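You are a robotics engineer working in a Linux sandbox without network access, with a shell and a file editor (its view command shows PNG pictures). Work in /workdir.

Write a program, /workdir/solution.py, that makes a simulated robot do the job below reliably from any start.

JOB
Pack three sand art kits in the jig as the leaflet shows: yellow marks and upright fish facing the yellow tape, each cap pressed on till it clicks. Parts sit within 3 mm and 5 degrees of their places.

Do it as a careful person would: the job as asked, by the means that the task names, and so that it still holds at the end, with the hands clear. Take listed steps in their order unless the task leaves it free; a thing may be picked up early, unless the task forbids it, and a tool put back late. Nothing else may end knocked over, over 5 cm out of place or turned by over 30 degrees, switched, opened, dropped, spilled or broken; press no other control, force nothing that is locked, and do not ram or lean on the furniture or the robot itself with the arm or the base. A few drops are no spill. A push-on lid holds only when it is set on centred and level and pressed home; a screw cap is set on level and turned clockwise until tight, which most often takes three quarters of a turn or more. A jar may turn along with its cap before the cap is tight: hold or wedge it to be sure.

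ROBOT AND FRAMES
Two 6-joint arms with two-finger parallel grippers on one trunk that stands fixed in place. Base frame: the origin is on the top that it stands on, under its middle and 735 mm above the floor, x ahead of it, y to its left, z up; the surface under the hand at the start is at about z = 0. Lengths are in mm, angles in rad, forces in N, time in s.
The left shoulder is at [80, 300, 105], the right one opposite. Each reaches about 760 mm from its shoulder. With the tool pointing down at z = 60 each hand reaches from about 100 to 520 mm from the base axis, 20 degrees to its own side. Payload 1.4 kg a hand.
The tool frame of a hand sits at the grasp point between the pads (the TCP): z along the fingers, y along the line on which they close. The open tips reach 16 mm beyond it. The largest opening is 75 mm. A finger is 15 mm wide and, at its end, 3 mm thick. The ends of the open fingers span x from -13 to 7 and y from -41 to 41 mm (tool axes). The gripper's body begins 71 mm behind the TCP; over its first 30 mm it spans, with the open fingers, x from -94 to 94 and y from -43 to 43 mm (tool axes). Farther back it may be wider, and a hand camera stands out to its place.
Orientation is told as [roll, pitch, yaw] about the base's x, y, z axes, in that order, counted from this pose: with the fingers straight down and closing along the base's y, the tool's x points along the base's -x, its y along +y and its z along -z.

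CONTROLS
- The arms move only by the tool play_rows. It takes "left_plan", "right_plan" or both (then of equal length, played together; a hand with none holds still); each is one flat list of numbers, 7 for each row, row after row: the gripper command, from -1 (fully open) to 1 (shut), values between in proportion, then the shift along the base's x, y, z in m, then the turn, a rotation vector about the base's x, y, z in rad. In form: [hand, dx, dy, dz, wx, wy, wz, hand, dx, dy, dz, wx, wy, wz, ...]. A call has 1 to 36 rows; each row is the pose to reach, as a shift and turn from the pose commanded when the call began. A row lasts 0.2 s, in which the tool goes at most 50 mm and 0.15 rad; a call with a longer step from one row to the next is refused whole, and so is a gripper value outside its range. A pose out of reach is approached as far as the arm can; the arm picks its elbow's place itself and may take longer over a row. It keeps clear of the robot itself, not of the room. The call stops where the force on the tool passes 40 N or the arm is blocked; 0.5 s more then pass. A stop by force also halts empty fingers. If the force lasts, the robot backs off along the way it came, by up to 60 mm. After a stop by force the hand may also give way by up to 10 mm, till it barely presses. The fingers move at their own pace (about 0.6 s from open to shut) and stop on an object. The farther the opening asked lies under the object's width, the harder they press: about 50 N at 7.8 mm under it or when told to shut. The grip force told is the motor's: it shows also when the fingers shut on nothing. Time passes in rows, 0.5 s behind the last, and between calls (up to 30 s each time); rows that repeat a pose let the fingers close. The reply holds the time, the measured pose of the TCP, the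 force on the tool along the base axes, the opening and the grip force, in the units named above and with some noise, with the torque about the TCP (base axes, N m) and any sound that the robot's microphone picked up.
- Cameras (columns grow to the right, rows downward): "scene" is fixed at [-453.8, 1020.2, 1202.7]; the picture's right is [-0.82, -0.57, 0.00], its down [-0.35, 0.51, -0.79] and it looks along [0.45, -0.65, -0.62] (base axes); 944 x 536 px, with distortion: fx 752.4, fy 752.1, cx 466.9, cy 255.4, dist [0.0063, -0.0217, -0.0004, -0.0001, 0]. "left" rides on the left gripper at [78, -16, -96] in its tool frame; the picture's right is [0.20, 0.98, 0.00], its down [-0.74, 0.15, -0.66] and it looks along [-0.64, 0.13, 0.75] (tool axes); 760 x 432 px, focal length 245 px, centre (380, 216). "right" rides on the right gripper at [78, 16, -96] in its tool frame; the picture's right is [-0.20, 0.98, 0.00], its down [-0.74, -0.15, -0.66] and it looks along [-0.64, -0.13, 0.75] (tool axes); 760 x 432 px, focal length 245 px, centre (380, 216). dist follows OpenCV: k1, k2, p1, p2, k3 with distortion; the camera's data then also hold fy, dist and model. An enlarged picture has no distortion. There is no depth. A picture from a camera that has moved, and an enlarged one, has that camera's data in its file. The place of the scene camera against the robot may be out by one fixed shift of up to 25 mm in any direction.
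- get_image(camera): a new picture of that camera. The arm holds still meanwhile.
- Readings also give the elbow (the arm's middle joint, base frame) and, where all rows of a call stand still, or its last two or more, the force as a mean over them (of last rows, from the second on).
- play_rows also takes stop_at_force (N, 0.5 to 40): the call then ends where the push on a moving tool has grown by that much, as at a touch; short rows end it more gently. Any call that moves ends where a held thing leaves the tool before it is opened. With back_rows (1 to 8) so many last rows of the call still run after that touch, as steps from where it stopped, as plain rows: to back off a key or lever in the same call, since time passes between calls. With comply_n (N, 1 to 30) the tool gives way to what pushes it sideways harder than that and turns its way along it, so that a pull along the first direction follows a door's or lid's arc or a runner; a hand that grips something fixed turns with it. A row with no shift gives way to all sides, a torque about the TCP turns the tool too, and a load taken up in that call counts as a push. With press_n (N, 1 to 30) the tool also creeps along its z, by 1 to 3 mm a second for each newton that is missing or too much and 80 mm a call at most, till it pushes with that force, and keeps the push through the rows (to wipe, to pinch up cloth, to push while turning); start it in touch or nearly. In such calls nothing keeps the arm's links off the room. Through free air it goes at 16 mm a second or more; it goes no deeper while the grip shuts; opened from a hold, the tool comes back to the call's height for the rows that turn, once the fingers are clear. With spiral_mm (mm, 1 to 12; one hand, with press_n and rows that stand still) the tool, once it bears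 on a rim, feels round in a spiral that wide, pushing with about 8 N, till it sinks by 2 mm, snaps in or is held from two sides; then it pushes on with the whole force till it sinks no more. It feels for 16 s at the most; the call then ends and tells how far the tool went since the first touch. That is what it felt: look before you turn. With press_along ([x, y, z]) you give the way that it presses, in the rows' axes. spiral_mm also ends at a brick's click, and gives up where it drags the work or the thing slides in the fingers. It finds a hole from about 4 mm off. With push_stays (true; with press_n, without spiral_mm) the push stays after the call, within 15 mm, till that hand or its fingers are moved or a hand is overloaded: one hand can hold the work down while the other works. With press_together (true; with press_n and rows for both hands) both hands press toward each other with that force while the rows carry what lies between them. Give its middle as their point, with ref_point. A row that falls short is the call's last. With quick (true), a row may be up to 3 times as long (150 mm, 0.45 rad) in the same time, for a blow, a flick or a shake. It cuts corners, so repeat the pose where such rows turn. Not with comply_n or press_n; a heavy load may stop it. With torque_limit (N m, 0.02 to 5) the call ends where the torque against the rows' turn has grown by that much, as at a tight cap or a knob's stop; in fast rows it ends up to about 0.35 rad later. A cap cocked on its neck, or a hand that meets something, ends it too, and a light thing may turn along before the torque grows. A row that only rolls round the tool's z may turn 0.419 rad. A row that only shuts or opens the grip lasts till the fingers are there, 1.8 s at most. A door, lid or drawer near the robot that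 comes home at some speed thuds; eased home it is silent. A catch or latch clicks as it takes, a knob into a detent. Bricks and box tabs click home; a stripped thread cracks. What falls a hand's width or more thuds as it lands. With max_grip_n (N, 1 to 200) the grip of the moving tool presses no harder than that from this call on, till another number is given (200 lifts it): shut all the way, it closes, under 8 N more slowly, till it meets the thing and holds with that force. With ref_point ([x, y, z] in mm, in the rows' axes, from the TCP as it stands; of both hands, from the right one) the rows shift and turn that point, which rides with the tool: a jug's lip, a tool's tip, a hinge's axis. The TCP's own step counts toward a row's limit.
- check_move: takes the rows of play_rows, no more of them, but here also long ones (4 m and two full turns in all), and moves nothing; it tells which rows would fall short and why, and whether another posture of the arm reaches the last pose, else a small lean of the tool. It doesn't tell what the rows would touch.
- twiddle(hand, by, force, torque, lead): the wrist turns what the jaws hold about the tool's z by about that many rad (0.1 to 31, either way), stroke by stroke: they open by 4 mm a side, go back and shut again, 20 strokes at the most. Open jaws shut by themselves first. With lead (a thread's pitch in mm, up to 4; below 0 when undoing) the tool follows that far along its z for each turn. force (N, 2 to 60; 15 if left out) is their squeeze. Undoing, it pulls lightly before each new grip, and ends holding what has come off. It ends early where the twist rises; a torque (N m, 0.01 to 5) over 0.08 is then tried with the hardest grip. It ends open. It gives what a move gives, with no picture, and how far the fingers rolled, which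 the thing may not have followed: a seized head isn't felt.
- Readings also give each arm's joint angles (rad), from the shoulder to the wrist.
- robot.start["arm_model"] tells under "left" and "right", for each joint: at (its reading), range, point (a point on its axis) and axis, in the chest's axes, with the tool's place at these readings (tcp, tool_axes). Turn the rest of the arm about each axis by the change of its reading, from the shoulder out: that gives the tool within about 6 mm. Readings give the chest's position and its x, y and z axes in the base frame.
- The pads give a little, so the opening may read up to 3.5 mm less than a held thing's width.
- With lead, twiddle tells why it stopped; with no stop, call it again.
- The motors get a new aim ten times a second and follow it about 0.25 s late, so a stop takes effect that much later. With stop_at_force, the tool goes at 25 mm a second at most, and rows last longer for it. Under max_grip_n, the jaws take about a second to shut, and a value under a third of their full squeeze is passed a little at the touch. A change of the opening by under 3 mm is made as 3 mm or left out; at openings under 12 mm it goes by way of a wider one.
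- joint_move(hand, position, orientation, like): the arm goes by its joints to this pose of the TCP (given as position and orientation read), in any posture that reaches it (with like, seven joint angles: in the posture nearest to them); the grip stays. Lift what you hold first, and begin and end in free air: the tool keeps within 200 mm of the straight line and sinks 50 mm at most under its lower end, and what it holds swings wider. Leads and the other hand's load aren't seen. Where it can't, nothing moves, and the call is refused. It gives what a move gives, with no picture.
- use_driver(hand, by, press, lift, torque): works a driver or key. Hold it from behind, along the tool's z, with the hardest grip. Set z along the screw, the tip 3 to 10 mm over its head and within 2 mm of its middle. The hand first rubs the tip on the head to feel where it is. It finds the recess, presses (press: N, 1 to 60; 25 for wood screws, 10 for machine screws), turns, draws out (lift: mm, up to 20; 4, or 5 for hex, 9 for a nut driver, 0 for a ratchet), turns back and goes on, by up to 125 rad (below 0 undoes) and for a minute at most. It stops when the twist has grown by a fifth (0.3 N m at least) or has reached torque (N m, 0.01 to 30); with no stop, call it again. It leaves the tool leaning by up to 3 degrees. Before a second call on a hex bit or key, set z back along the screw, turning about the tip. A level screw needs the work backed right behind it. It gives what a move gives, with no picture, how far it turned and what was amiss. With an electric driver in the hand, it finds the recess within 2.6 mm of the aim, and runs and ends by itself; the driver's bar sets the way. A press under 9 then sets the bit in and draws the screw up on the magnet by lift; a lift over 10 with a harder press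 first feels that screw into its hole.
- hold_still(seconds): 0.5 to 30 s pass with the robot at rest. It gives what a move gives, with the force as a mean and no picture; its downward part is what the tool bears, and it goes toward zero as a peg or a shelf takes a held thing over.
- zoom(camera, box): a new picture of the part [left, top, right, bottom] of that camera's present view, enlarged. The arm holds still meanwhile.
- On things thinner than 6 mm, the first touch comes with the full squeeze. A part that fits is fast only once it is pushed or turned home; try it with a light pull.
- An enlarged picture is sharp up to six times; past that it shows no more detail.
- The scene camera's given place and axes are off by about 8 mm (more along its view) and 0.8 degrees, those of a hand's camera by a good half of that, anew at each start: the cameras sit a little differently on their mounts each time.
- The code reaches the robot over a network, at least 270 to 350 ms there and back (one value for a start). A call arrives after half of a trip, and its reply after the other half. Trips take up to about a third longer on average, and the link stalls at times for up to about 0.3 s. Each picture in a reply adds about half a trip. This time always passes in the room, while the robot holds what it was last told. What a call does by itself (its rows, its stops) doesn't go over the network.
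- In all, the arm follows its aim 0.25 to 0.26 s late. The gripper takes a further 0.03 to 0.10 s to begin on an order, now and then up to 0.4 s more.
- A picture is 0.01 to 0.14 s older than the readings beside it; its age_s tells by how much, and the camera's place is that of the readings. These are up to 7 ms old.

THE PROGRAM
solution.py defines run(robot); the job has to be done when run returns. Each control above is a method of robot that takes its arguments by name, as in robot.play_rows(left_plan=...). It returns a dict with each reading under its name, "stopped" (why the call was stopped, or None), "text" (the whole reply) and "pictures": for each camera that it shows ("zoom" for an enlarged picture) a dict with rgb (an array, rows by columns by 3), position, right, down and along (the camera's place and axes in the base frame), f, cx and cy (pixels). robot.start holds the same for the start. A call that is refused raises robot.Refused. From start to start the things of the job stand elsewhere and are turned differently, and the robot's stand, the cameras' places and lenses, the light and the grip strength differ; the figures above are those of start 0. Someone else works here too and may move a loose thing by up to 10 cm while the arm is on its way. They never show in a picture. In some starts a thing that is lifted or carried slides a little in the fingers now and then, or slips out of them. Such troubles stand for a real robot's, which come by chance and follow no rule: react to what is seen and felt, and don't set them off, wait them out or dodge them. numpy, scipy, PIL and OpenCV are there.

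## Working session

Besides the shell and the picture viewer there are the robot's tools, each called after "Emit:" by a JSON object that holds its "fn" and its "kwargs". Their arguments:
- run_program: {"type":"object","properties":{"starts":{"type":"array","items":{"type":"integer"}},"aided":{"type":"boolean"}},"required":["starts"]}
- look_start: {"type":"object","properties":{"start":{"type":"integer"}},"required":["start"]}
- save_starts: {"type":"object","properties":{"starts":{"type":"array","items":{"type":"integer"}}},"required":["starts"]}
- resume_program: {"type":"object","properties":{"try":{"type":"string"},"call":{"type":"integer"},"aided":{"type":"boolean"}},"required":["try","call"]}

Start 0 reads:
time: 0.0
left_position: [397.0, 296.9, 121.0]
left_orientation: [-0.004, 0.013, 0.002]
left_contact_force: [-0.8, 0.2, -0.1]
left_wrist_torque: [-0.01, 0.0, 0.03]
left_finger_gap: 74.9
left_finger_force: 0.0
left_joint angles: [0.007, 0.44, 0.0, 1.306, 1.408, 1.567, 0.007]
left_elbow: [192.0, 299.0, 344.0]
right_position: [164.2, -538.5, 127.7]
right_orientation: [-0.016, -0.003, 0.007]
right_contact_force: [0.4, -0.4, 0.0]
right_wrist_torque: [0.0, 0.01, 0.0]
right_finger_gap: 74.9
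right_finger_force: 0.0
right_joint angles: [-1.011, 0.017, 0.0, 1.796, 1.312, 1.576, -1.018]
right_elbow: [73.0, -320.7, 368.9]
chest position: [0.1, -0.2, 105.0]
chest axes: [[1.0, 0.0, 0.0], [0.0, 1.0, 0.0], [0.0, 0.0, 1.0]]
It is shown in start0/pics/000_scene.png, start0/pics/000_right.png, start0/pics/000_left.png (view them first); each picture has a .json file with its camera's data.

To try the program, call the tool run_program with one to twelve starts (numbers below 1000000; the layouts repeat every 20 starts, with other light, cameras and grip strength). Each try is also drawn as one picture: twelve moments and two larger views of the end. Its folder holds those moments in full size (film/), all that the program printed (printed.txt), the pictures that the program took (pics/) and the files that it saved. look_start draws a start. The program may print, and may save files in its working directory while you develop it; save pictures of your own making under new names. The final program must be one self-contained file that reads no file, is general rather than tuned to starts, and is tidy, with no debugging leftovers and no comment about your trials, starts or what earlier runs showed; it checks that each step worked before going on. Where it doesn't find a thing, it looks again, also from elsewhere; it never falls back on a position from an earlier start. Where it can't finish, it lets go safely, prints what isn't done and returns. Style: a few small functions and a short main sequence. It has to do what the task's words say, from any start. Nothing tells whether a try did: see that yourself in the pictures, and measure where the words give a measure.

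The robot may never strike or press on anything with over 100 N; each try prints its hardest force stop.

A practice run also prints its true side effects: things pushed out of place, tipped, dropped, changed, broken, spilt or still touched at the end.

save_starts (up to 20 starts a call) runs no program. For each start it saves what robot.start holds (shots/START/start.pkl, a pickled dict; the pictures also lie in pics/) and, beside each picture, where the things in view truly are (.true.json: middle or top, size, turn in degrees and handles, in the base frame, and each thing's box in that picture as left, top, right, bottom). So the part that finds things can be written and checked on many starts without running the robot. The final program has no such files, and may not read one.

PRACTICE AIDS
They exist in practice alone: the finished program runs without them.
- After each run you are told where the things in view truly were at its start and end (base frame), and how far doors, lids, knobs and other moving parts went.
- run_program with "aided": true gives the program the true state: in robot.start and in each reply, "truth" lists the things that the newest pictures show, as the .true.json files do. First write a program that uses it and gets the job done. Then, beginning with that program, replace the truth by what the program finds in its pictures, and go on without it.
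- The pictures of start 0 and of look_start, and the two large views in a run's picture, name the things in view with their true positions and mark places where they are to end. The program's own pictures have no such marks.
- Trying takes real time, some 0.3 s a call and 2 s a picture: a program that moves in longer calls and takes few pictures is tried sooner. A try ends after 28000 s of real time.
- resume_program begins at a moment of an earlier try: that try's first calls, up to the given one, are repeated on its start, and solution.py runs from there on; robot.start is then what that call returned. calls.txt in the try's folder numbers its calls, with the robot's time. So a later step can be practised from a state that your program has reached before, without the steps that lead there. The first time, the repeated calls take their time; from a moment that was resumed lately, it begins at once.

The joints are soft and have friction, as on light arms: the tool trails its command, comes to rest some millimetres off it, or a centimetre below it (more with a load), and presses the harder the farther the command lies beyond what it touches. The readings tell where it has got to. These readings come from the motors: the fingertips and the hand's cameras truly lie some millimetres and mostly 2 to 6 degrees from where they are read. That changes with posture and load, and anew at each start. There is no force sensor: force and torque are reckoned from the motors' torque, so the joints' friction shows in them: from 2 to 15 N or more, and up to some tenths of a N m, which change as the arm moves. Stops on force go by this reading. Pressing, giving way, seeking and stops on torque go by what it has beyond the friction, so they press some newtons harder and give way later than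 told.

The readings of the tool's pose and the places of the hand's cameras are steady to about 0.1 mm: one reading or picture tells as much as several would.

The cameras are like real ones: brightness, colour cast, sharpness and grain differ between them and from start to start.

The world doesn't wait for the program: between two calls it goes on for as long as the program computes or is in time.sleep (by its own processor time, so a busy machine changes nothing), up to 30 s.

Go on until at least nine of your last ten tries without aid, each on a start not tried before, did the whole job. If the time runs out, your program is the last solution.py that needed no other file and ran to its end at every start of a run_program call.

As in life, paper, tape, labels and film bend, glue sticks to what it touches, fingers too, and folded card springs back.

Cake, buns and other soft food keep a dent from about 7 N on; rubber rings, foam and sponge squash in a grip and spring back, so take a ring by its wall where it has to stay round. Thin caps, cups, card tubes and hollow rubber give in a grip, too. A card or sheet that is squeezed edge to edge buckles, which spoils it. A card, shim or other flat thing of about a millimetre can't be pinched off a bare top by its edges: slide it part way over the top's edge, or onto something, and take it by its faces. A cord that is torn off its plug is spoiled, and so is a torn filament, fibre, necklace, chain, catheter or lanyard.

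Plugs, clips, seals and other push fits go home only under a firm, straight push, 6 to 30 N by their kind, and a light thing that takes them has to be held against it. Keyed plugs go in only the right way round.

```bash
cd /workdir; ls -laR . | head -50; cat start0/pics/*.json; nproc; free -g; python3 -V; pip list 2>/dev/null | head -50
```

```text
.:
total 16
drwxr-xr-x  4 agent agent 4096 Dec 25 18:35 .
drwxr-xr-x 22 root  root  4096 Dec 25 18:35 ..
drwxr-xr-x  2 agent agent 4096 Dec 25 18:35 pics
drwxr-xr-x  3 agent agent 4096 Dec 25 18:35 start0

./pics:
total 8
drwxr-xr-x 2 agent agent 4096 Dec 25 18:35 .
drwxr-xr-x 4 agent agent 4096 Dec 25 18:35 ..

./start0:
total 12
drwxr-xr-x 3 agent agent 4096 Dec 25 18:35 .
drwxr-xr-x 4 agent agent 4096 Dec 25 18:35 ..
drwxr-xr-x 2 agent agent 4096 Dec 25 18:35 pics

./start0/pics:
total 1716
drwxr-xr-x 2 agent agent   4096 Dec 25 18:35 .
drwxr-xr-x 3 agent agent   4096 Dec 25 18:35 ..
-rw-r--r-- 1 agent agent    194 Jan  1  1970 000_left.json
-rw-r--r-- 1 agent agent 474001 Jan  1  1970 000_left.png
-rw-r--r-- 1 agent agent    197 Jan  1  1970 000_right.json
-rw-r--r-- 1 agent agent 506318 Jan  1  1970 000_right.png
-rw-r--r-- 1 agent agent    278 Jan  1  1970 000_scene.json
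-rw-r--r-- 1 agent agent 753271 Jan  1  1970 000_scene.png
{"position": [319.2, 281.9, 218.2], "right": [-0.2046, 0.9789, -0.0003], "down": [0.7463, 0.1562, 0.647], "along": [0.6334, 0.1321, -0.7625], "f": 244.8, "cx": 380.0, "cy": 216.0, "age_s": 0.04}{"position": [85.6, -520.6, 223.7], "right": [0.1962, 0.9805, -0.0143], "down": [0.7371, -0.1378, 0.6616], "along": [0.6467, -0.1404, -0.7497], "f": 244.8, "cx": 380.0, "cy": 216.0, "age_s": 0.042}{"position": [-453.8, 1020.2, 1202.7], "right": [-0.8214, -0.5704, 0.0], "down": [-0.3518, 0.5066, -0.7871], "along": [0.449, -0.6465, -0.6168], "f": 752.4, "cx": 466.9, "cy": 255.4, "fy": 752.1, "dist": [0.0063, -0.0217, -0.0004, -0.0001, 0], "model": "radial", "age_s": 0.031}2
               total        used        free      shared  buff/cache   available
Mem:               3           0           3           0           0           3
Swap:              0           0           0
Python 3.13.15
```

View /workdir/start0/pics/000_scene.png

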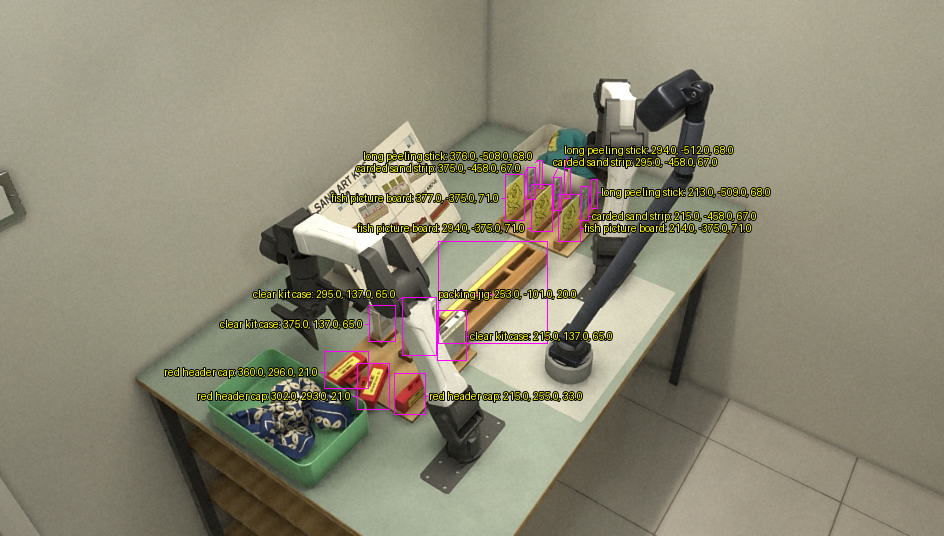

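View /workdir/start0/pics/000_left.png

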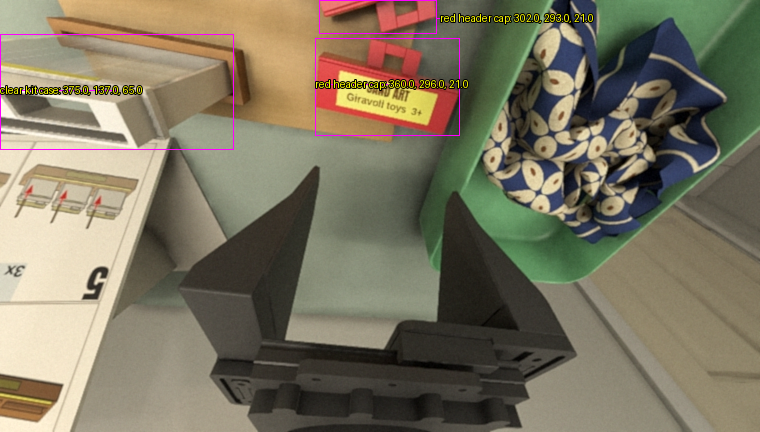

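View /workdir/start0/pics/000_right.png

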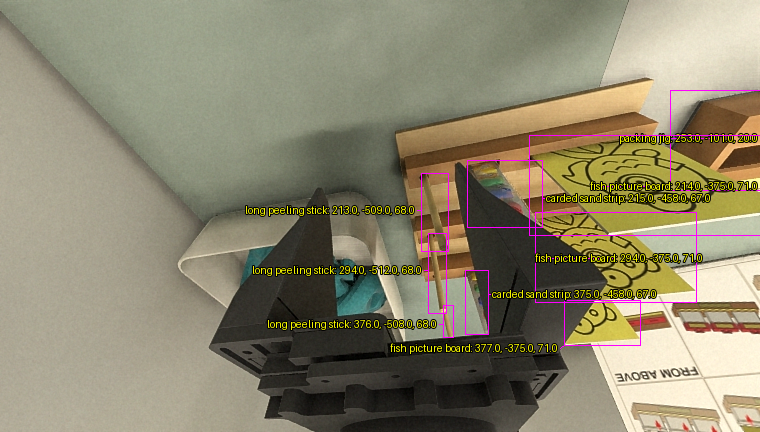

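Emit:
{"fn": "save_starts", "kwargs": {"starts": [0,1,2,3,4,5,6,7,8,9,10,11,12,13,14,15,16,17,18,19]}}

```text
shots/0: start.pkl, pics/000_scene.true.json, pics/000_right.true.json, pics/000_left.true.json
shots/1: start.pkl, pics/000_scene.true.json, pics/000_right.true.json, pics/000_left.true.json
shots/2: start.pkl, pics/000_scene.true.json, pics/000_right.true.json, pics/000_left.true.json
shots/3: start.pkl, pics/000_scene.true.json, pics/000_right.true.json, pics/000_left.true.json
shots/4: start.pkl, pics/000_scene.true.json, pics/000_right.true.json, pics/000_left.true.json
shots/5: start.pkl, pics/000_scene.true.json, pics/000_right.true.json, pics/000_left.true.json
shots/6: start.pkl, pics/000_scene.true.json, pics/000_right.true.json, pics/000_left.true.json
shots/7: start.pkl, pics/000_scene.true.json, pics/000_right.true.json, pics/000_left.true.json
shots/8: start.pkl, pics/000_scene.true.json, pics/000_right.true.json, pics/000_left.true.json
shots/9: start.pkl, pics/000_scene.true.json, pics/000_right.true.json, pics/000_left.true.json
shots/10: start.pkl, pics/000_scene.true.json, pics/000_right.true.json, pics/000_left.true.json
shots/11: start.pkl, pics/000_scene.true.json, pics/000_right.true.json, pics/000_left.true.json
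shots/12: start.pkl, pics/000_scene.true.json, pics/000_right.true.json, pics/000_left.true.json
shots/13: start.pkl, pics/000_scene.true.json, pics/000_right.true.json, pics/000_left.true.json
shots/14: start.pkl, pics/000_scene.true.json, pics/000_right.true.json, pics/000_left.true.json
shots/15: start.pkl, pics/000_scene.true.json, pics/000_right.true.json, pics/000_left.true.json
shots/16: start.pkl, pics/000_scene.true.json, pics/000_right.true.json, pics/000_left.true.json
shots/17: start.pkl, pics/000_scene.true.json, pics/000_right.true.json, pics/000_left.true.json
shots/18: start.pkl, pics/000_scene.true.json, pics/000_right.true.json, pics/000_left.true.json
shots/19: start.pkl, pics/000_scene.true.json, pics/000_right.true.json, pics/000_left.true.json
```

```bash
cd /workdir; python3 -c "
import numpy, scipy, cv2, PIL
print(numpy.__version__, scipy.__version__, cv2.__version__, PIL.__version__)
"; python3 -c "import matplotlib; print(matplotlib.__version__)"; which gcc g++ cc; python3 -c "import torch"; python3 -c "import sklearn"; python3 -c "import numba"
```

```text
2.3.5 1.16.1 4.12.0 12.3.0Traceback (most recent call last):
  File "<string>", line 1, in <module>
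    import matplotlib; print(matplotlib.__version__)
    ^^^^^^^^^^^^^^^^^
ModuleNotFoundError: No module named 'matplotlib'
which: no gcc in (/usr/local/sbin:/usr/local/bin:/usr/sbin:/usr/bin:/sbin:/bin)
which: no g++ in (/usr/local/sbin:/usr/local/bin:/usr/sbin:/usr/bin:/sbin:/bin)
which: no cc in (/usr/local/sbin:/usr/local/bin:/usr/sbin:/usr/bin:/sbin:/bin)
Traceback (most recent call last):
  File "<string>", line 1, in <module>
    import torch
ModuleNotFoundError: No module named 'torch'
Traceback (most recent call last):
  File "<string>", line 1, in <module>
    import sklearn
ModuleNotFoundError: No module named 'sklearn'
Traceback (most recent call last):
  File "<string>", line 1, in <module>
    import numba
ModuleNotFoundError: No module named 'numba'
```

```bash
cd /workdir; ls shots/0 shots/0/pics; cat shots/0/pics/000_scene.true.json; echo; python3 -c "
import pickle
s=pickle.load(open('shots/0/start.pkl','rb'))
for k,v in s.items():
    if k=='pictures':
        for c,p in v.items(): print(c,{a:(b if a!='rgb' else b.shape) for a,b in p.items()})
    else: print(k,':',v)
"
```

```text
shots/0:
pics
start.pkl

shots/0/pics:
000_left.json
000_left.png
000_left.true.json
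000_right.json
000_right.png
000_right.true.json
000_scene.json
000_scene.png
000_scene.true.json
{"time_s": 0.0, "things": [{"name": "packing jig", "centre": [253.0, -101.0, 20.0], "size": [335.0, 80.0, 40.0], "yaw": 89.0, "tilt": 0, "foot_top_z": [0.0, 40.0], "box": [438, 241, 547, 343]}, {"name": "clear kit case", "centre": [215.0, 137.0, 65.0], "size": [98.0, 23.0, 108.0], "yaw": -90.0, "tilt": 0, "foot_top_z": [11.0, 119.0], "box": [437, 310, 466, 360]}, {"name": "fish picture board", "centre": [214.0, -375.0, 71.0], "size": [85.0, 2.0, 117.0], "yaw": -90.0, "tilt": 1, "foot_top_z": [12.0, 129.0], "box": [558, 194, 580, 241]}, {"name": "carded sand strip", "centre": [215.0, -458.0, 67.0], "size": [25.0, 6.0, 110.0], "yaw": -90.0, "tilt": 0, "foot_top_z": [12.0, 122.0], "box": [580, 186, 588, 220]}, {"name": "long peeling stick", "centre": [213.0, -509.0, 68.0], "size": [6.0, 6.0, 112.0], "yaw": -90.0, "tilt": 2, "foot_top_z": [12.0, 124.0], "box": [591, 179, 597, 208]}, {"name": "clear kit case", "centre": [295.0, 137.0, 65.0], "size": [98.0, 23.0, 108.0], "yaw": -90.0, "tilt": 0, "foot_top_z": [11.0, 119.0], "box": [402, 297, 436, 355]}, {"name": "fish picture board", "centre": [294.0, -375.0, 71.0], "size": [85.0, 2.0, 117.0], "yaw": -90.0, "tilt": 1, "foot_top_z": [12.0, 129.0], "box": [531, 184, 552, 231]}, {"name": "carded sand strip", "centre": [295.0, -458.0, 67.0], "size": [25.0, 6.0, 110.0], "yaw": -90.0, "tilt": 0, "foot_top_z": [12.0, 122.0], "box": [553, 177, 561, 210]}, {"name": "long peeling stick", "centre": [294.0, -512.0, 68.0], "size": [6.0, 6.0, 112.0], "yaw": -90.0, "tilt": 2, "foot_top_z": [12.0, 124.0], "box": [564, 168, 570, 198]}, {"name": "clear kit case", "centre": [375.0, 137.0, 65.0], "size": [98.0, 23.0, 108.0], "yaw": -90.0, "tilt": 0,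 "foot_top_z": [11.0, 119.0], "box": [369, 305, 395, 341]}, {"name": "fish picture board", "centre": [377.0, -375.0, 71.0], "size": [85.0, 2.0, 117.0], "yaw": -90.0, "tilt": 2, "foot_top_z": [12.0, 129.0], "box": [505, 174, 524, 220]}, {"name": "carded sand strip", "centre": [375.0, -458.0, 67.0], "size": [25.0, 6.0, 110.0], "yaw": -90.0, "tilt": 0, "foot_top_z": [12.0, 122.0], "box": [527, 167, 535, 199]}, {"name": "long peeling stick", "centre": [376.0, -508.0, 68.0], "size": [6.0, 6.0, 112.0], "yaw": -90.0, "tilt": 2, "foot_top_z": [12.0, 124.0], "box": [539, 160, 542, 188]}, {"name": "red header cap", "centre": [215.0, 255.0, 33.0], "size": [99.0, 24.0, 48.0], "yaw": -90.0, "tilt": 0, "foot_top_z": [9.0, 57.0], "box": [394, 373, 425, 414]}, {"name": "red header cap", "centre": [302.0, 293.0, 21.0], "size": [99.0, 24.0, 48.0], "yaw": 113.0, "tilt": 90, "foot_top_z": [9.0, 33.0], "box": [357, 363, 389, 409]}, {"name": "red header cap", "centre": [360.0, 296.0, 21.0], "size": [99.0, 24.0, 48.0], "yaw": -93.0, "tilt": 90, "foot_top_z": [9.0, 33.0], "box": [324, 351, 368, 388]}]}
stopped : None
text : time: 0.0
left_position: [397.0, 296.9, 121.0]
left_orientation: [-0.004, 0.013, 0.002]
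left_contact_force: [-0.8, 0.2, -0.1]
left_wrist_torque: [-0.01, 0.0, 0.03]
left_finger_gap: 74.9
left_finger_force: 0.0
left_joint angles: [0.007, 0.44, 0.0, 1.306, 1.408, 1.567, 0.007]
left_elbow: [192.0, 299.0, 344.0]
right_position: [164.2, -538.5, 127.7]
right_orientation: [-0.016, -0.003, 0.007]
right_contact_force: [0.4, -0.4, 0.0]
right_wrist_torque: [0.0, 0.01, 0.0]
right_finger_gap: 74.9
right_finger_force: 0.0
right_joint angles: [-1.011, 0.017, 0.0, 1.796, 1.312, 1.576, -1.018]
right_elbow: [73.0, -320.7, 368.9]
chest position: [0.1, -0.2, 105.0]
chest axes: [[1.0, 0.0, 0.0], [0.0, 1.0, 0.0], [0.0, 0.0, 1.0]]
time : 0.0
left_position : [397.0, 296.9, 121.0]
left_orientation : [-0.004, 0.013, 0.002]
left_contact_force : [-0.8, 0.2, -0.1]
left_wrist_torque : [-0.01, 0.0, 0.03]
left_finger_gap : 74.9
left_finger_force : 0.0
left_joint angles : [0.007, 0.44, 0.0, 1.306, 1.408, 1.567, 0.007]
left_elbow : [192.0, 299.0, 344.0]
right_position : [164.2, -538.5, 127.7]
right_orientation : [-0.016, -0.003, 0.007]
right_contact_force : [0.4, -0.4, 0.0]
right_wrist_torque : [0.0, 0.01, 0.0]
right_finger_gap : 74.9
right_finger_force : 0.0
right_joint angles : [-1.011, 0.017, 0.0, 1.796, 1.312, 1.576, -1.018]
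right_elbow : [73.0, -320.7, 368.9]
chest position : [0.1, -0.2, 105.0]
chest axes : [[1.0, 0.0, 0.0], [0.0, 1.0, 0.0], [0.0, 0.0, 1.0]]
scene {'position': array([-453.8, 1020.2, 1202.7]), 'right': array([-0.8214, -0.5704,  0.    ]), 'down': array([-0.3518,  0.5066, -0.7871]), 'along': array([ 0.449 , -0.6465, -0.6168]), 'f': 752.4, 'cx': 466.9, 'cy': 255.4, 'fy': 752.1, 'dist': array([ 0.0063, -0.0217, -0.0004, -0.0001,  0.    ]), 'model': 'radial', 'age_s': 0.031, 'rgb': (536, 944, 3)}
right {'position': array([  85.6, -520.6,  223.7]), 'right': array([ 0.1962,  0.9805, -0.0143]), 'down': array([ 0.7371, -0.1378,  0.6616]), 'along': array([ 0.6467, -0.1404, -0.7497]), 'f': 244.8, 'cx': 380.0, 'cy': 216.0, 'age_s': 0.042, 'rgb': (432, 760, 3)}
left {'position': array([319.2, 281.9, 218.2]), 'right': array([-2.046e-01,  9.789e-01, -3.000e-04]), 'down': array([0.7463, 0.1562, 0.647 ]), 'along': array([ 0.6334,  0.1321, -0.7625]), 'f': 244.8, 'cx': 380.0, 'cy': 216.0, 'age_s': 0.04, 'rgb': (432, 760, 3)}
arm_model : {'left': {'at': [0.00628, 0.43912, 0.0, 1.30568, 1.40918, 1.56696, 0.00785], 'range': [[-2.58309, 3.01942], [-1.53589, 2.05949], [0.0, 0.0], [0.03491, 3.05433], [-1.53589, 1.53589], [0.03491, 3.10669], [-2.05949, 2.05949]], 'point': [[60.0, 300.0, -40.9], [80.0, 299.9, 0.0], [80.0, 299.9, 0.0], [192.2, 299.2, 239.0], [443.9, 297.6, 255.7], [482.5, 297.4, 181.2], [442.6, 297.5, 146.4]], 'axis': [[0.0, 0.0, -1.0], [0.0062, 1.0, 0.0], [0.0, 0.0, 0.0], [0.0062, 1.0, 0.0], [0.0062, 1.0, 0.0], [0.9999, -0.0062, -0.0123], [0.0124, 0.0038, 0.9999]], 'slides': [False, False, False, False, False, False, False], 'tcp': [397.0, 296.9, 15.9], 'tool_axes': [[-0.9999, -0.0016, 0.0124], [-0.0017, 1.0, -0.0037], [-0.0124, -0.0038, -0.9999]]}, 'right': {'at': [-1.01055, 0.01745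, 0.0, 1.79647, 1.31196, 1.57656, -1.0177], 'range': [[-2.58309, 3.01942], [-1.53589, 2.05949], [0.0, 0.0], [0.03491, 3.05433], [-1.53589, 1.53589], [0.03491, 3.10669], [-2.05949, 2.05949]], 'point': [[60.0, -300.0, -40.9], [70.6, -316.9, 0.0], [70.6, -316.9, 0.0], [73.1, -320.8, 264.0], [207.1, -534.5, 263.2], [228.7, -569.0, 189.9], [207.9, -536.1, 154.0]], 'axis': [[0.0, 0.0, 1.0], [0.8471, 0.5314, 0.0], [0.0, 0.0, 0.0], [0.8471, 0.5314, 0.0], [0.8471, 0.5314, 0.0], [-0.5313, 0.847, -0.0156], [0.0034, -0.0163, -0.9999]], 'slides': [False, False, False, False, False, False, False], 'tcp': [164.3, -538.5, 22.8], 'tool_axes': [[-1.0, -0.0071, -0.0033], [-0.007, 0.9998, -0.0163], [0.0034, -0.0163, -0.9999]]}}
```

```bash
cd /workdir; mkdir -p v; python3 -c "
from PIL import Image
ims=[Image.open(f'shots/{i}/pics/000_scene.png') for i in range(20)]
for k in range(0,20,4):
    W,H=ims[0].size
    o=Image.new('RGB',(W*2,H*2))
    for j in range(4): o.paste(ims[k+j],((j%2)*W,(j//2)*H))
    o.save(f'v/sheet{k//4}.png')
"
```

```text
(no output)
```

View /workdir/v/sheet0.png

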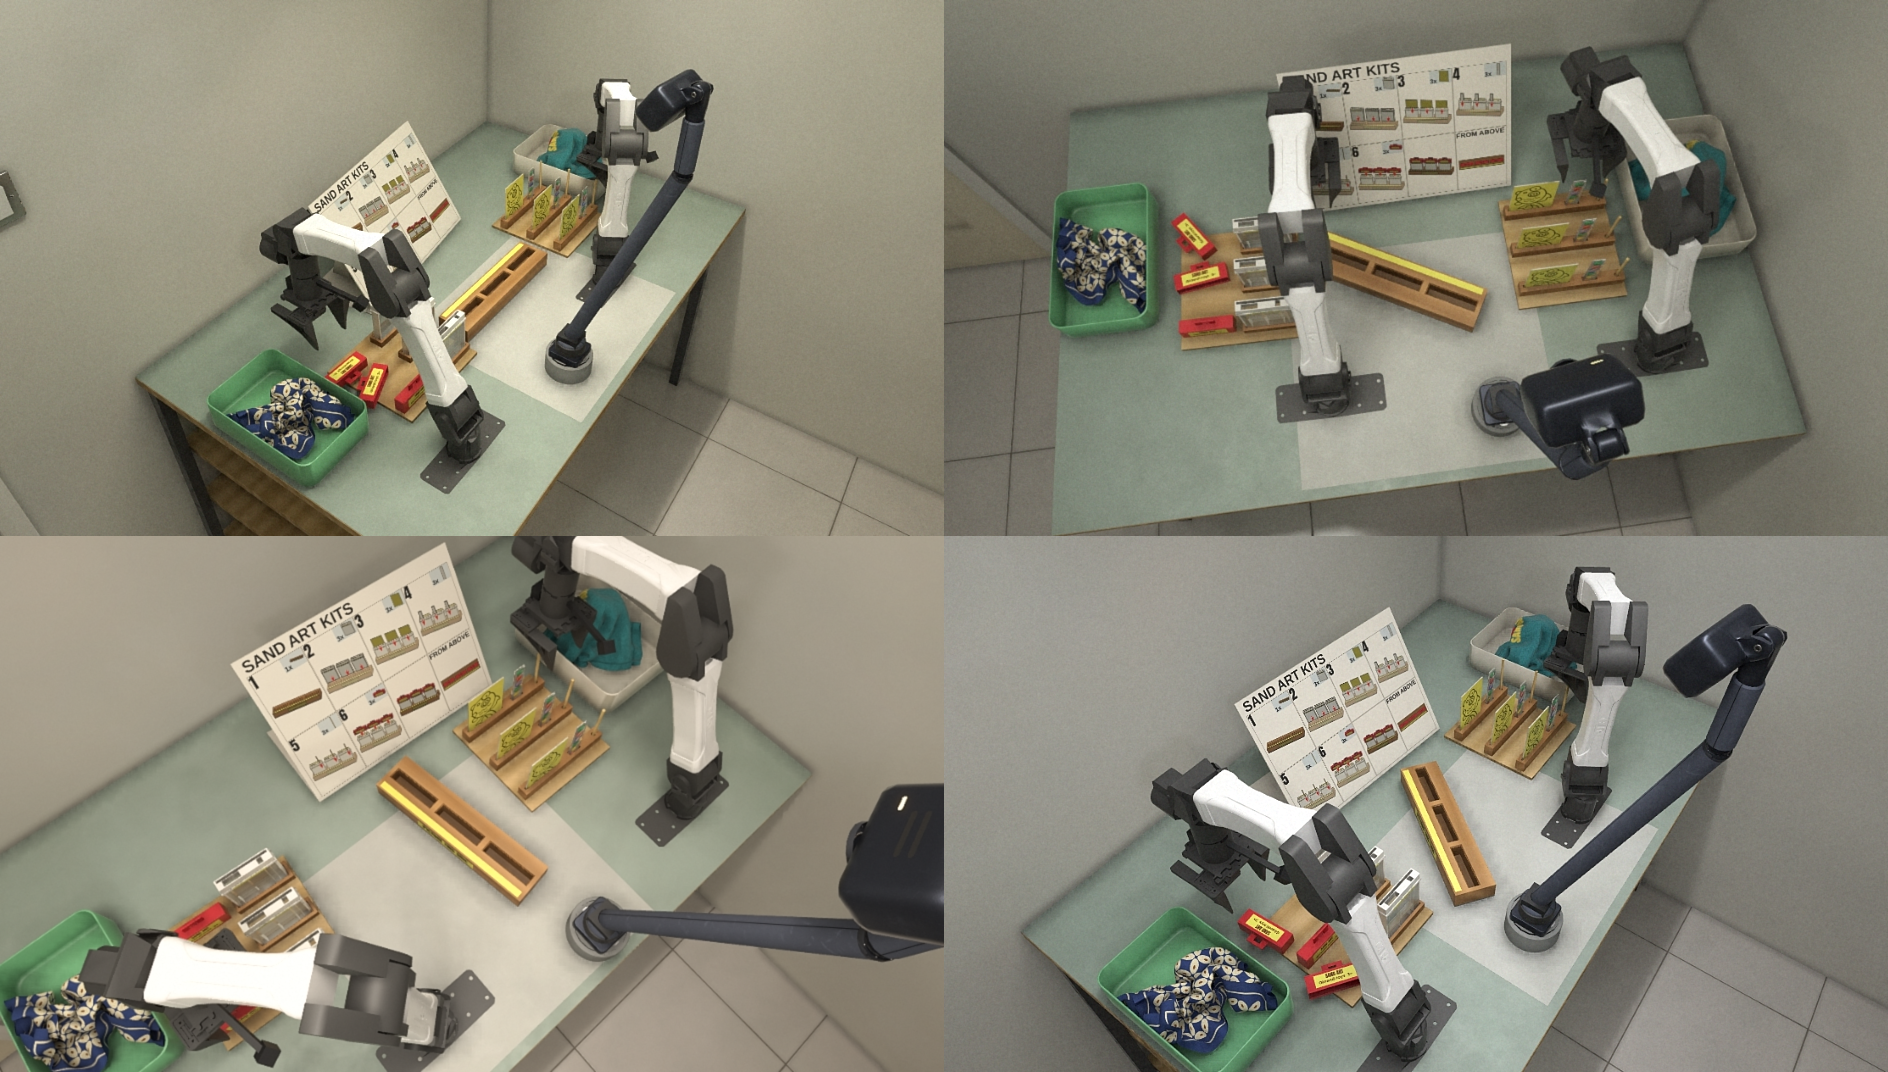

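```bash
cd /workdir; python3 -c "
import json,pickle
for i in range(20):
    t=json.load(open(f'shots/{i}/pics/000_scene.true.json'))['things']
    s=pickle.load(open(f'shots/{i}/start.pkl','rb'))
    print(i,'L',s['left_position'],'R',s['right_position'],'cam',s['pictures']['scene']['position'], round(s['pictures']['scene']['f']), s['pictures']['scene']['rgb'].shape, s['pictures']['left']['rgb'].shape,s['pictures']['left']['f'])
    for n in ['packing jig','clear kit case','fish picture board','carded sand strip','long peeling stick','red header cap']:
        print('   ',n[:8],' | '.join(' '.join(str(int(c)) for c in x['centre'])+f' y{x[\"yaw\"]:.0f} t{x[\"tilt\"]}' for x in t if x['name']==n), set(tuple(x['size']) for x in t if x['name']==n) if i<3 else '')
" | head -80
```

```text
0 L [397.0, 296.9, 121.0] R [164.2, -538.5, 127.7] cam [-453.8 1020.2 1202.7] 752 (536, 944, 3) (432, 760, 3) 244.8
    packing  253 -101 20 y89 t0 {(335.0, 80.0, 40.0)}
    clear ki 215 137 65 y-90 t0 | 295 137 65 y-90 t0 | 375 137 65 y-90 t0 {(98.0, 23.0, 108.0)}
    fish pic 214 -375 71 y-90 t1 | 294 -375 71 y-90 t1 | 377 -375 71 y-90 t2 {(85.0, 2.0, 117.0)}
    carded s 215 -458 67 y-90 t0 | 295 -458 67 y-90 t0 | 375 -458 67 y-90 t0 {(25.0, 6.0, 110.0)}
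    long pee 213 -509 68 y-90 t2 | 294 -512 68 y-90 t2 | 376 -508 68 y-90 t2 {(6.0, 6.0, 112.0)}
    red head 215 255 33 y-90 t0 | 302 293 21 y113 t90 | 360 296 21 y-93 t90 {(99.0, 24.0, 48.0)}
1 L [396.6, 296.9, 125.9] R [387.0, -218.3, 127.4] cam [-217.5  178.5 1363.7] 752 (536, 944, 3) (432, 760, 3) 244.8
    packing  263 152 20 y61 t0 {(335.0, 80.0, 40.0)}
    clear ki 217 395 65 y-91 t0 | 297 394 65 y-91 t0 | 377 393 65 y-91 t0 {(98.0, 23.0, 108.0)}
    fish pic 214 -125 71 y-90 t1 | 294 -125 71 y-90 t1 | 377 -125 71 y-90 t2 {(85.0, 2.0, 117.0)}
    carded s 215 -208 67 y-90 t0 | 295 -208 67 y-90 t0 | 375 -208 67 y-90 t0 {(25.0, 6.0, 110.0)}
    long pee 213 -259 68 y-90 t2 | 294 -262 68 y-90 t2 | 373 -258 68 y-90 t2 {(6.0, 6.0, 112.0)}
    red head 218 513 33 y-91 t0 | 325 524 21 y99 t90 | 402 542 21 y-144 t90 {(99.0, 24.0, 48.0)}
2 L [235.0, 498.9, 125.3] R [396.3, -296.7, 122.6] cam [ -10.   312.7 1028.1] 595 (536, 944, 3) (432, 760, 3) 244.8
    packing  288 57 20 y-171 t0 {(335.0, 80.0, 40.0)}
    clear ki 268 395 65 y-94 t0 | 347 390 65 y-94 t0 | 427 385 65 y-94 t0 {(98.0, 23.0, 108.0)}
    fish pic 264 -125 71 y-90 t1 | 344 -125 71 y-90 t1 | 427 -125 71 y-90 t2 {(85.0, 2.0, 117.0)}
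    carded s 265 -208 67 y-90 t0 | 345 -208 67 y-90 t0 | 425 -208 67 y-90 t0 {(25.0, 6.0, 110.0)}
    long pee 263 -259 68 y-90 t2 | 344 -262 68 y-90 t2 | 426 -258 68 y-90 t2 {(6.0, 6.0, 112.0)}
    red head 275 513 33 y-94 t0 | 354 559 21 y-171 t90 | 435 503 33 y-94 t0 {(99.0, 24.0, 48.0)}
3 L [399.1, 296.7, 128.3] R [165.8, -536.4, 126.3] cam [-202.   649.9 1095.2] 694 (536, 944, 3) (432, 760, 3) 244.8
    packing  249 -85 20 y144 t0 
    clear ki 197 137 65 y-91 t0 | 277 135 65 y-91 t0 | 357 134 65 y-91 t0 
    fish pic 214 -375 71 y-90 t1 | 294 -375 71 y-90 t1 | 377 -375 71 y-90 t2 
    carded s 215 -458 67 y-90 t0 | 295 -458 67 y-90 t0 | 375 -458 67 y-90 t0 
    long pee 213 -509 68 y-90 t2 | 294 -512 68 y-90 t2 | 376 -508 68 y-90 t2 
    red head 220 289 21 y55 t90 | 279 253 33 y-91 t0 | 373 303 21 y-176 t90 
4 L [396.9, 296.5, 121.6] R [165.7, -536.3, 126.5] cam [-386.8  628.  1004.7] 752 (536, 944, 3) (432, 760, 3) 244.8
    packing  263 -84 20 y-32 t0 
    clear ki 215 137 65 y-90 t0 | 295 137 65 y-90 t0 | 375 137 65 y-90 t0 
    fish pic 214 -375 71 y-90 t1 | 294 -375 71 y-90 t1 | 377 -375 71 y-90 t2 
    carded s 215 -458 67 y-90 t0 | 295 -458 67 y-90 t0 | 375 -458 67 y-90 t0 
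    long pee 213 -509 68 y-90 t2 | 294 -512 68 y-90 t2 | 376 -508 68 y-90 t2 
    red head 215 255 33 y-90 t0 | 307 295 21 y118 t90 | 408 254 21 y38 t90 
5 L [396.9, 296.6, 117.0] R [396.0, -296.9, 122.3] cam [ 141.4 1080.2  324.6] 745 (536, 944, 3) (432, 760, 3) 244.8
    packing  275 180 20 y-90 t0 
    clear ki 215 437 65 y-90 t0 | 295 437 65 y-90 t0 | 375 437 65 y-90 t0 
    fish pic 214 -75 71 y-90 t1 | 294 -75 71 y-90 t1 | 377 -75 71 y-90 t2 
    carded s 215 -158 67 y-90 t0 | 295 -158 67 y-90 t0 | 375 -158 67 y-90 t0 
    long pee 213 -209 68 y-90 t2 | 294 -212 68 y-90 t2 | 376 -208 68 y-90 t2 
    red head 215 555 33 y-90 t0 | 312 591 21 y-105 t90 | 390 562 21 y-52 t90 
6 L [396.6, 296.9, 121.8] R [167.0, -536.3, 126.6] cam [-131.7  431.7  814.3] 525 (536, 944, 3) (432, 760, 3) 244.8
    packing  263 -85 20 y168 t0 
    clear ki 215 137 65 y-90 t0 | 295 137 65 y-90 t0 | 375 137 65 y-90 t0 
    fish pic 214 -375 71 y-90 t1 | 294 -375 71 y-90 t1 | 377 -375 71 y-90 t2 
    carded s 215 -458 67 y-90 t0 | 295 -458 67 y-90 t0 | 375 -458 67 y-90 t0 
    long pee 213 -509 68 y-90 t2 | 294 -512 68 y-90 t2 | 376 -508 68 y-90 t2 
    red head 219 241 21 y8 t90 | 249 300 21 y6 t90 | 372 290 21 y61 t90 
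7 L [396.7, 296.7, 119.1] R [168.2, -539.0, 127.9] cam [-206.6  383.9  800.9] 608 (536, 944, 3) (432, 760, 3) 244.8
    packing  261 -95 20 y-166 t0 
    clear ki 219 145 65 y-85 t0 | 298 152 65 y-85 t0 | 378 159 65 y-85 t0 
    fish pic 214 -375 71 y-90 t1 | 294 -375 71 y-90 t1 | 377 -375 71 y-90 t2 
    carded s 215 -458 67 y-90 t0 | 295 -458 67 y-90 t0 | 375 -458 67 y-90 t0 
    long pee 213 -509 68 y-90 t2 | 294 -512 68 y-90 t2 | 376 -508 68 y-90 t2 
    red head 214 250 21 y176 t90 | 288 269 33 y-85 t0 | 368 277 33 y-85 t0 
8 L [397.9, 296.8, 115.6] R [162.2, -537.1, 126.3] cam [-172.7  848.8  877.8] 752 (536, 944, 3) (432, 760, 3) 244.8
    packing  250 -106 20 y-59 t0 
    clear ki 226 143 65 y-87 t0 | 306 147 65 y-87 t0 | 385 152 65 y-87 t0 
    fish pic 214 -375 71 y-90 t1 | 294 -375 71 y-90 t1 | 377 -375 71 y-90 t2 
    carded s 215 -458 67 y-90 t0 | 295 -458 67 y-90 t0 | 375 -458 67 y-90 t0 
    long pee 213 -509 68 y-90 t2 | 294 -512 68 y-90 t2 | 376 -508 68 y-90 t2 
    red head 219 261 33 y-87 t0 | 261 249 21 y-85 t90 | 334 285 21 y74 t90 
9 L [398.3, 296.4, 107.3] R [398.0, -296.8, 124.4] cam [ -98.7  394.8 1094.4] 592 (536, 944, 3) (432, 760, 3) 244.8
    packing  207 115 20 y172 t0 
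    clear ki 165 487 65 y-90 t0 | 245 487 65 y-90 t0 | 325 487 65 y-90 t0 
    fish pic 164 -25 71 y-90 t1 | 244 -25 71 y-90 t1 | 327 -25 71 y-90 t2 
    carded s 165 -108 67 y-90 t0 | 245 -108 67 y-90 t0 | 325 -108 67 y-90 t0 
    long pee 163 -159 68 y-90 t2 | 244 -162 68 y-90 t2 | 326 -158 68 y-90 t2 
    red head 171 647 21 y-131 t90 | 245 605 33 y-90 t0 | 325 605 33 y-90 t0 
10 L [397.8, 296.6, 109.0] R [159.5, -539.6, 122.9] cam [-305.7  333.   739.1] 709 (536, 944, 3) (432, 760, 3) 244.8
    packing  275 -120 20 y-90 t0 
    clear ki 215 137 65 y-90 t0 | 295 137 65 y-90 t0 | 375 137 65 y-90 t0 
    fish pic 214 -375 71 y-90 t1 | 294 -375 71 y-90 t1 | 377 -375 71 y-90 t2 
    carded s 215 -458 67 y-90 t0 | 295 -458 67 y-90 t0 | 375 -458 67 y-90 t0 
    long pee 212 -509 68 y-88 t4 | 294 -512 68 y-90 t2 | 376 -508 68 y-90 t2 
    red head 215 255 33 y-90 t0 | 295 255 33 y-90 t0 | 375 255 33 y-90 t0 
11 L [397.2, 296.4, 120.8] R [167.2, -534.7, 125.1] cam [-415.2 1160.1 1022.3] 752 (536, 944, 3) (432, 760, 3) 244.8
    packing  252 -81 20 y9 t0 
    clear ki 215 137 65 y-90 t0 | 295 137 65 y-90 t0 | 375 137 65 y-90 t0 Exception ignored on flushing sys.stdout:
BrokenPipeError: [Errno 32] Broken pipe
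```

```bash
cd /workdir; python3 -c "
import json,pickle
for i in range(11,20):
    t=json.load(open(f'shots/{i}/pics/000_scene.true.json'))['things']
    s=pickle.load(open(f'shots/{i}/start.pkl','rb'))
    print(i,'L',s['left_position'],'R',s['right_position'],'cam',s['pictures']['scene']['position'], round(s['pictures']['scene']['f']))
    for n in ['packing jig','clear kit case','fish picture board','long peeling stick','red header cap']:
        print('   ',n[:8],' | '.join(' '.join(str(int(c)) for c in x['centre'])+f' y{x[\"yaw\"]:.0f} t{x[\"tilt\"]}' for x in t if x['name']==n))
"
```

```text
11 L [397.2, 296.4, 120.8] R [167.2, -534.7, 125.1] cam [-415.2 1160.1 1022.3] 752
    packing  252 -81 20 y9 t0
    clear ki 215 137 65 y-90 t0 | 295 137 65 y-90 t0 | 375 137 65 y-90 t0
    fish pic 214 -375 71 y-90 t1 | 294 -375 71 y-90 t1 | 377 -375 71 y-90 t2
    long pee 213 -509 68 y-90 t2 | 294 -512 68 y-90 t2 | 376 -508 68 y-90 t2
    red head 215 255 33 y-90 t0 | 295 255 33 y-90 t0 | 369 303 21 y-13 t90
12 L [396.7, 296.4, 119.5] R [182.9, -533.0, 124.7] cam [-488.9 1627.  1244.4] 752
    packing  240 1 20 y-173 t0
    clear ki 215 137 65 y-90 t0 | 295 137 65 y-90 t0 | 375 137 65 y-90 t0
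    fish pic 214 -375 71 y-90 t1 | 294 -375 71 y-90 t1 | 377 -375 71 y-90 t2
    long pee 213 -508 68 y-90 t3 | 294 -512 68 y-90 t2 | 376 -508 68 y-90 t2
    red head 215 255 33 y-90 t0 | 295 255 33 y-90 t0 | 390 285 21 y-50 t90
13 L [397.5, 296.6, 113.4] R [171.1, -535.0, 122.4] cam [-148.9  574.9 1148.6] 719
    packing  238 -44 20 y173 t0
    clear ki 221 147 65 y-96 t0 | 300 139 65 y-96 t0 | 380 131 65 y-96 t0
    fish pic 214 -375 71 y-90 t1 | 294 -375 71 y-90 t1 | 377 -375 71 y-90 t2
    long pee 213 -509 68 y-90 t2 | 294 -512 68 y-90 t2 | 376 -508 68 y-90 t2
    red head 233 265 33 y-96 t0 | 272 251 21 y-100 t90 | 370 270 21 y96 t90
14 L [219.0, 511.9, 130.0] R [394.2, -297.1, 124.0] cam [-273.8 1246.6 1251.3] 752
    packing  318 174 20 y-150 t0
    clear ki 265 387 65 y-90 t0 | 345 387 65 y-90 t0 | 425 387 65 y-90 t0
    fish pic 264 -125 71 y-90 t1 | 344 -125 71 y-90 t1 | 427 -125 71 y-90 t2
    long pee 263 -259 68 y-90 t2 | 344 -262 68 y-90 t2 | 426 -258 68 y-90 t2
    red head 265 505 33 y-90 t0 | 332 515 21 y82 t90 | 444 492 21 y155 t90
15 L [396.4, 296.6, 119.4] R [160.5, -540.1, 123.7] cam [-123.6  292.2  893.3] 573
    packing  251 -104 20 y35 t0
    clear ki 211 135 65 y-92 t0 | 291 132 65 y-92 t0 | 370 130 65 y-92 t0
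    fish pic 214 -375 71 y-90 t1 | 294 -375 71 y-90 t1 | 377 -375 71 y-90 t2
    long pee 213 -509 68 y-90 t2 | 294 -512 68 y-90 t2 | 376 -508 68 y-90 t2
    red head 219 232 21 y9 t90 | 294 250 33 y-92 t0 | 403 235 21 y-163 t90
16 L [398.1, 296.5, 117.2] R [170.7, -537.8, 129.3] cam [-454.2  860.7 1348.6] 752
    packing  245 -53 20 y12 t0
    clear ki 224 136 65 y-95 t0 | 304 129 65 y-95 t0 | 383 123 65 y-95 t0
    fish pic 214 -375 71 y-90 t1 | 294 -375 71 y-90 t1 | 377 -375 71 y-90 t2
    long pee 213 -509 68 y-90 t2 | 294 -512 68 y-90 t2 | 376 -508 68 y-90 t2
    red head 243 286 21 y78 t90 | 311 283 21 y-92 t90 | 410 270 21 y88 t90
17 L [396.4, 297.2, 121.7] R [180.9, -528.7, 128.8] cam [-185.3  319.6  907.2] 677
    packing  238 -22 20 y-10 t0
    clear ki 225 137 65 y-88 t0 | 305 140 65 y-88 t0 | 385 143 65 y-88 t0
    fish pic 214 -375 71 y-90 t1 | 294 -375 71 y-90 t1 | 377 -375 71 y-90 t2
    long pee 213 -509 68 y-90 t2 | 294 -512 68 y-90 t2 | 376 -508 68 y-90 t2
    red head 220 255 33 y-88 t0 | 300 258 33 y-88 t0 | 418 317 21 y141 t97
18 L [397.4, 296.7, 128.6] R [162.1, -541.5, 126.7] cam [-161.6  697.9 1082.6] 682
    packing  238 -103 20 y11 t0
    clear ki 215 137 65 y-90 t0 | 295 137 65 y-90 t0 | 375 137 65 y-90 t0
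    fish pic 214 -375 71 y-90 t1 | 294 -375 71 y-90 t1 | 377 -375 71 y-90 t2
    long pee 213 -509 68 y-90 t2 | 294 -512 68 y-90 t2 | 376 -508 68 y-90 t2
    red head 218 295 21 y105 t90 | 295 255 33 y-90 t0 | 389 262 21 y-89 t90
19 L [396.4, 297.0, 120.8] R [174.0, -532.9, 123.2] cam [-347.7  851.  1389.8] 752
    packing  251 -25 20 y172 t0
    clear ki 214 146 65 y-91 t0 | 294 145 65 y-91 t0 | 374 143 65 y-91 t0
    fish pic 214 -375 71 y-90 t1 | 294 -375 71 y-90 t1 | 377 -375 71 y-90 t2
    long pee 213 -509 68 y-90 t2 | 294 -512 68 y-90 t2 | 376 -508 68 y-90 t2
    red head 216 264 33 y-91 t0 | 312 283 21 y-90 t90 | 376 261 33 y-91 t0
```

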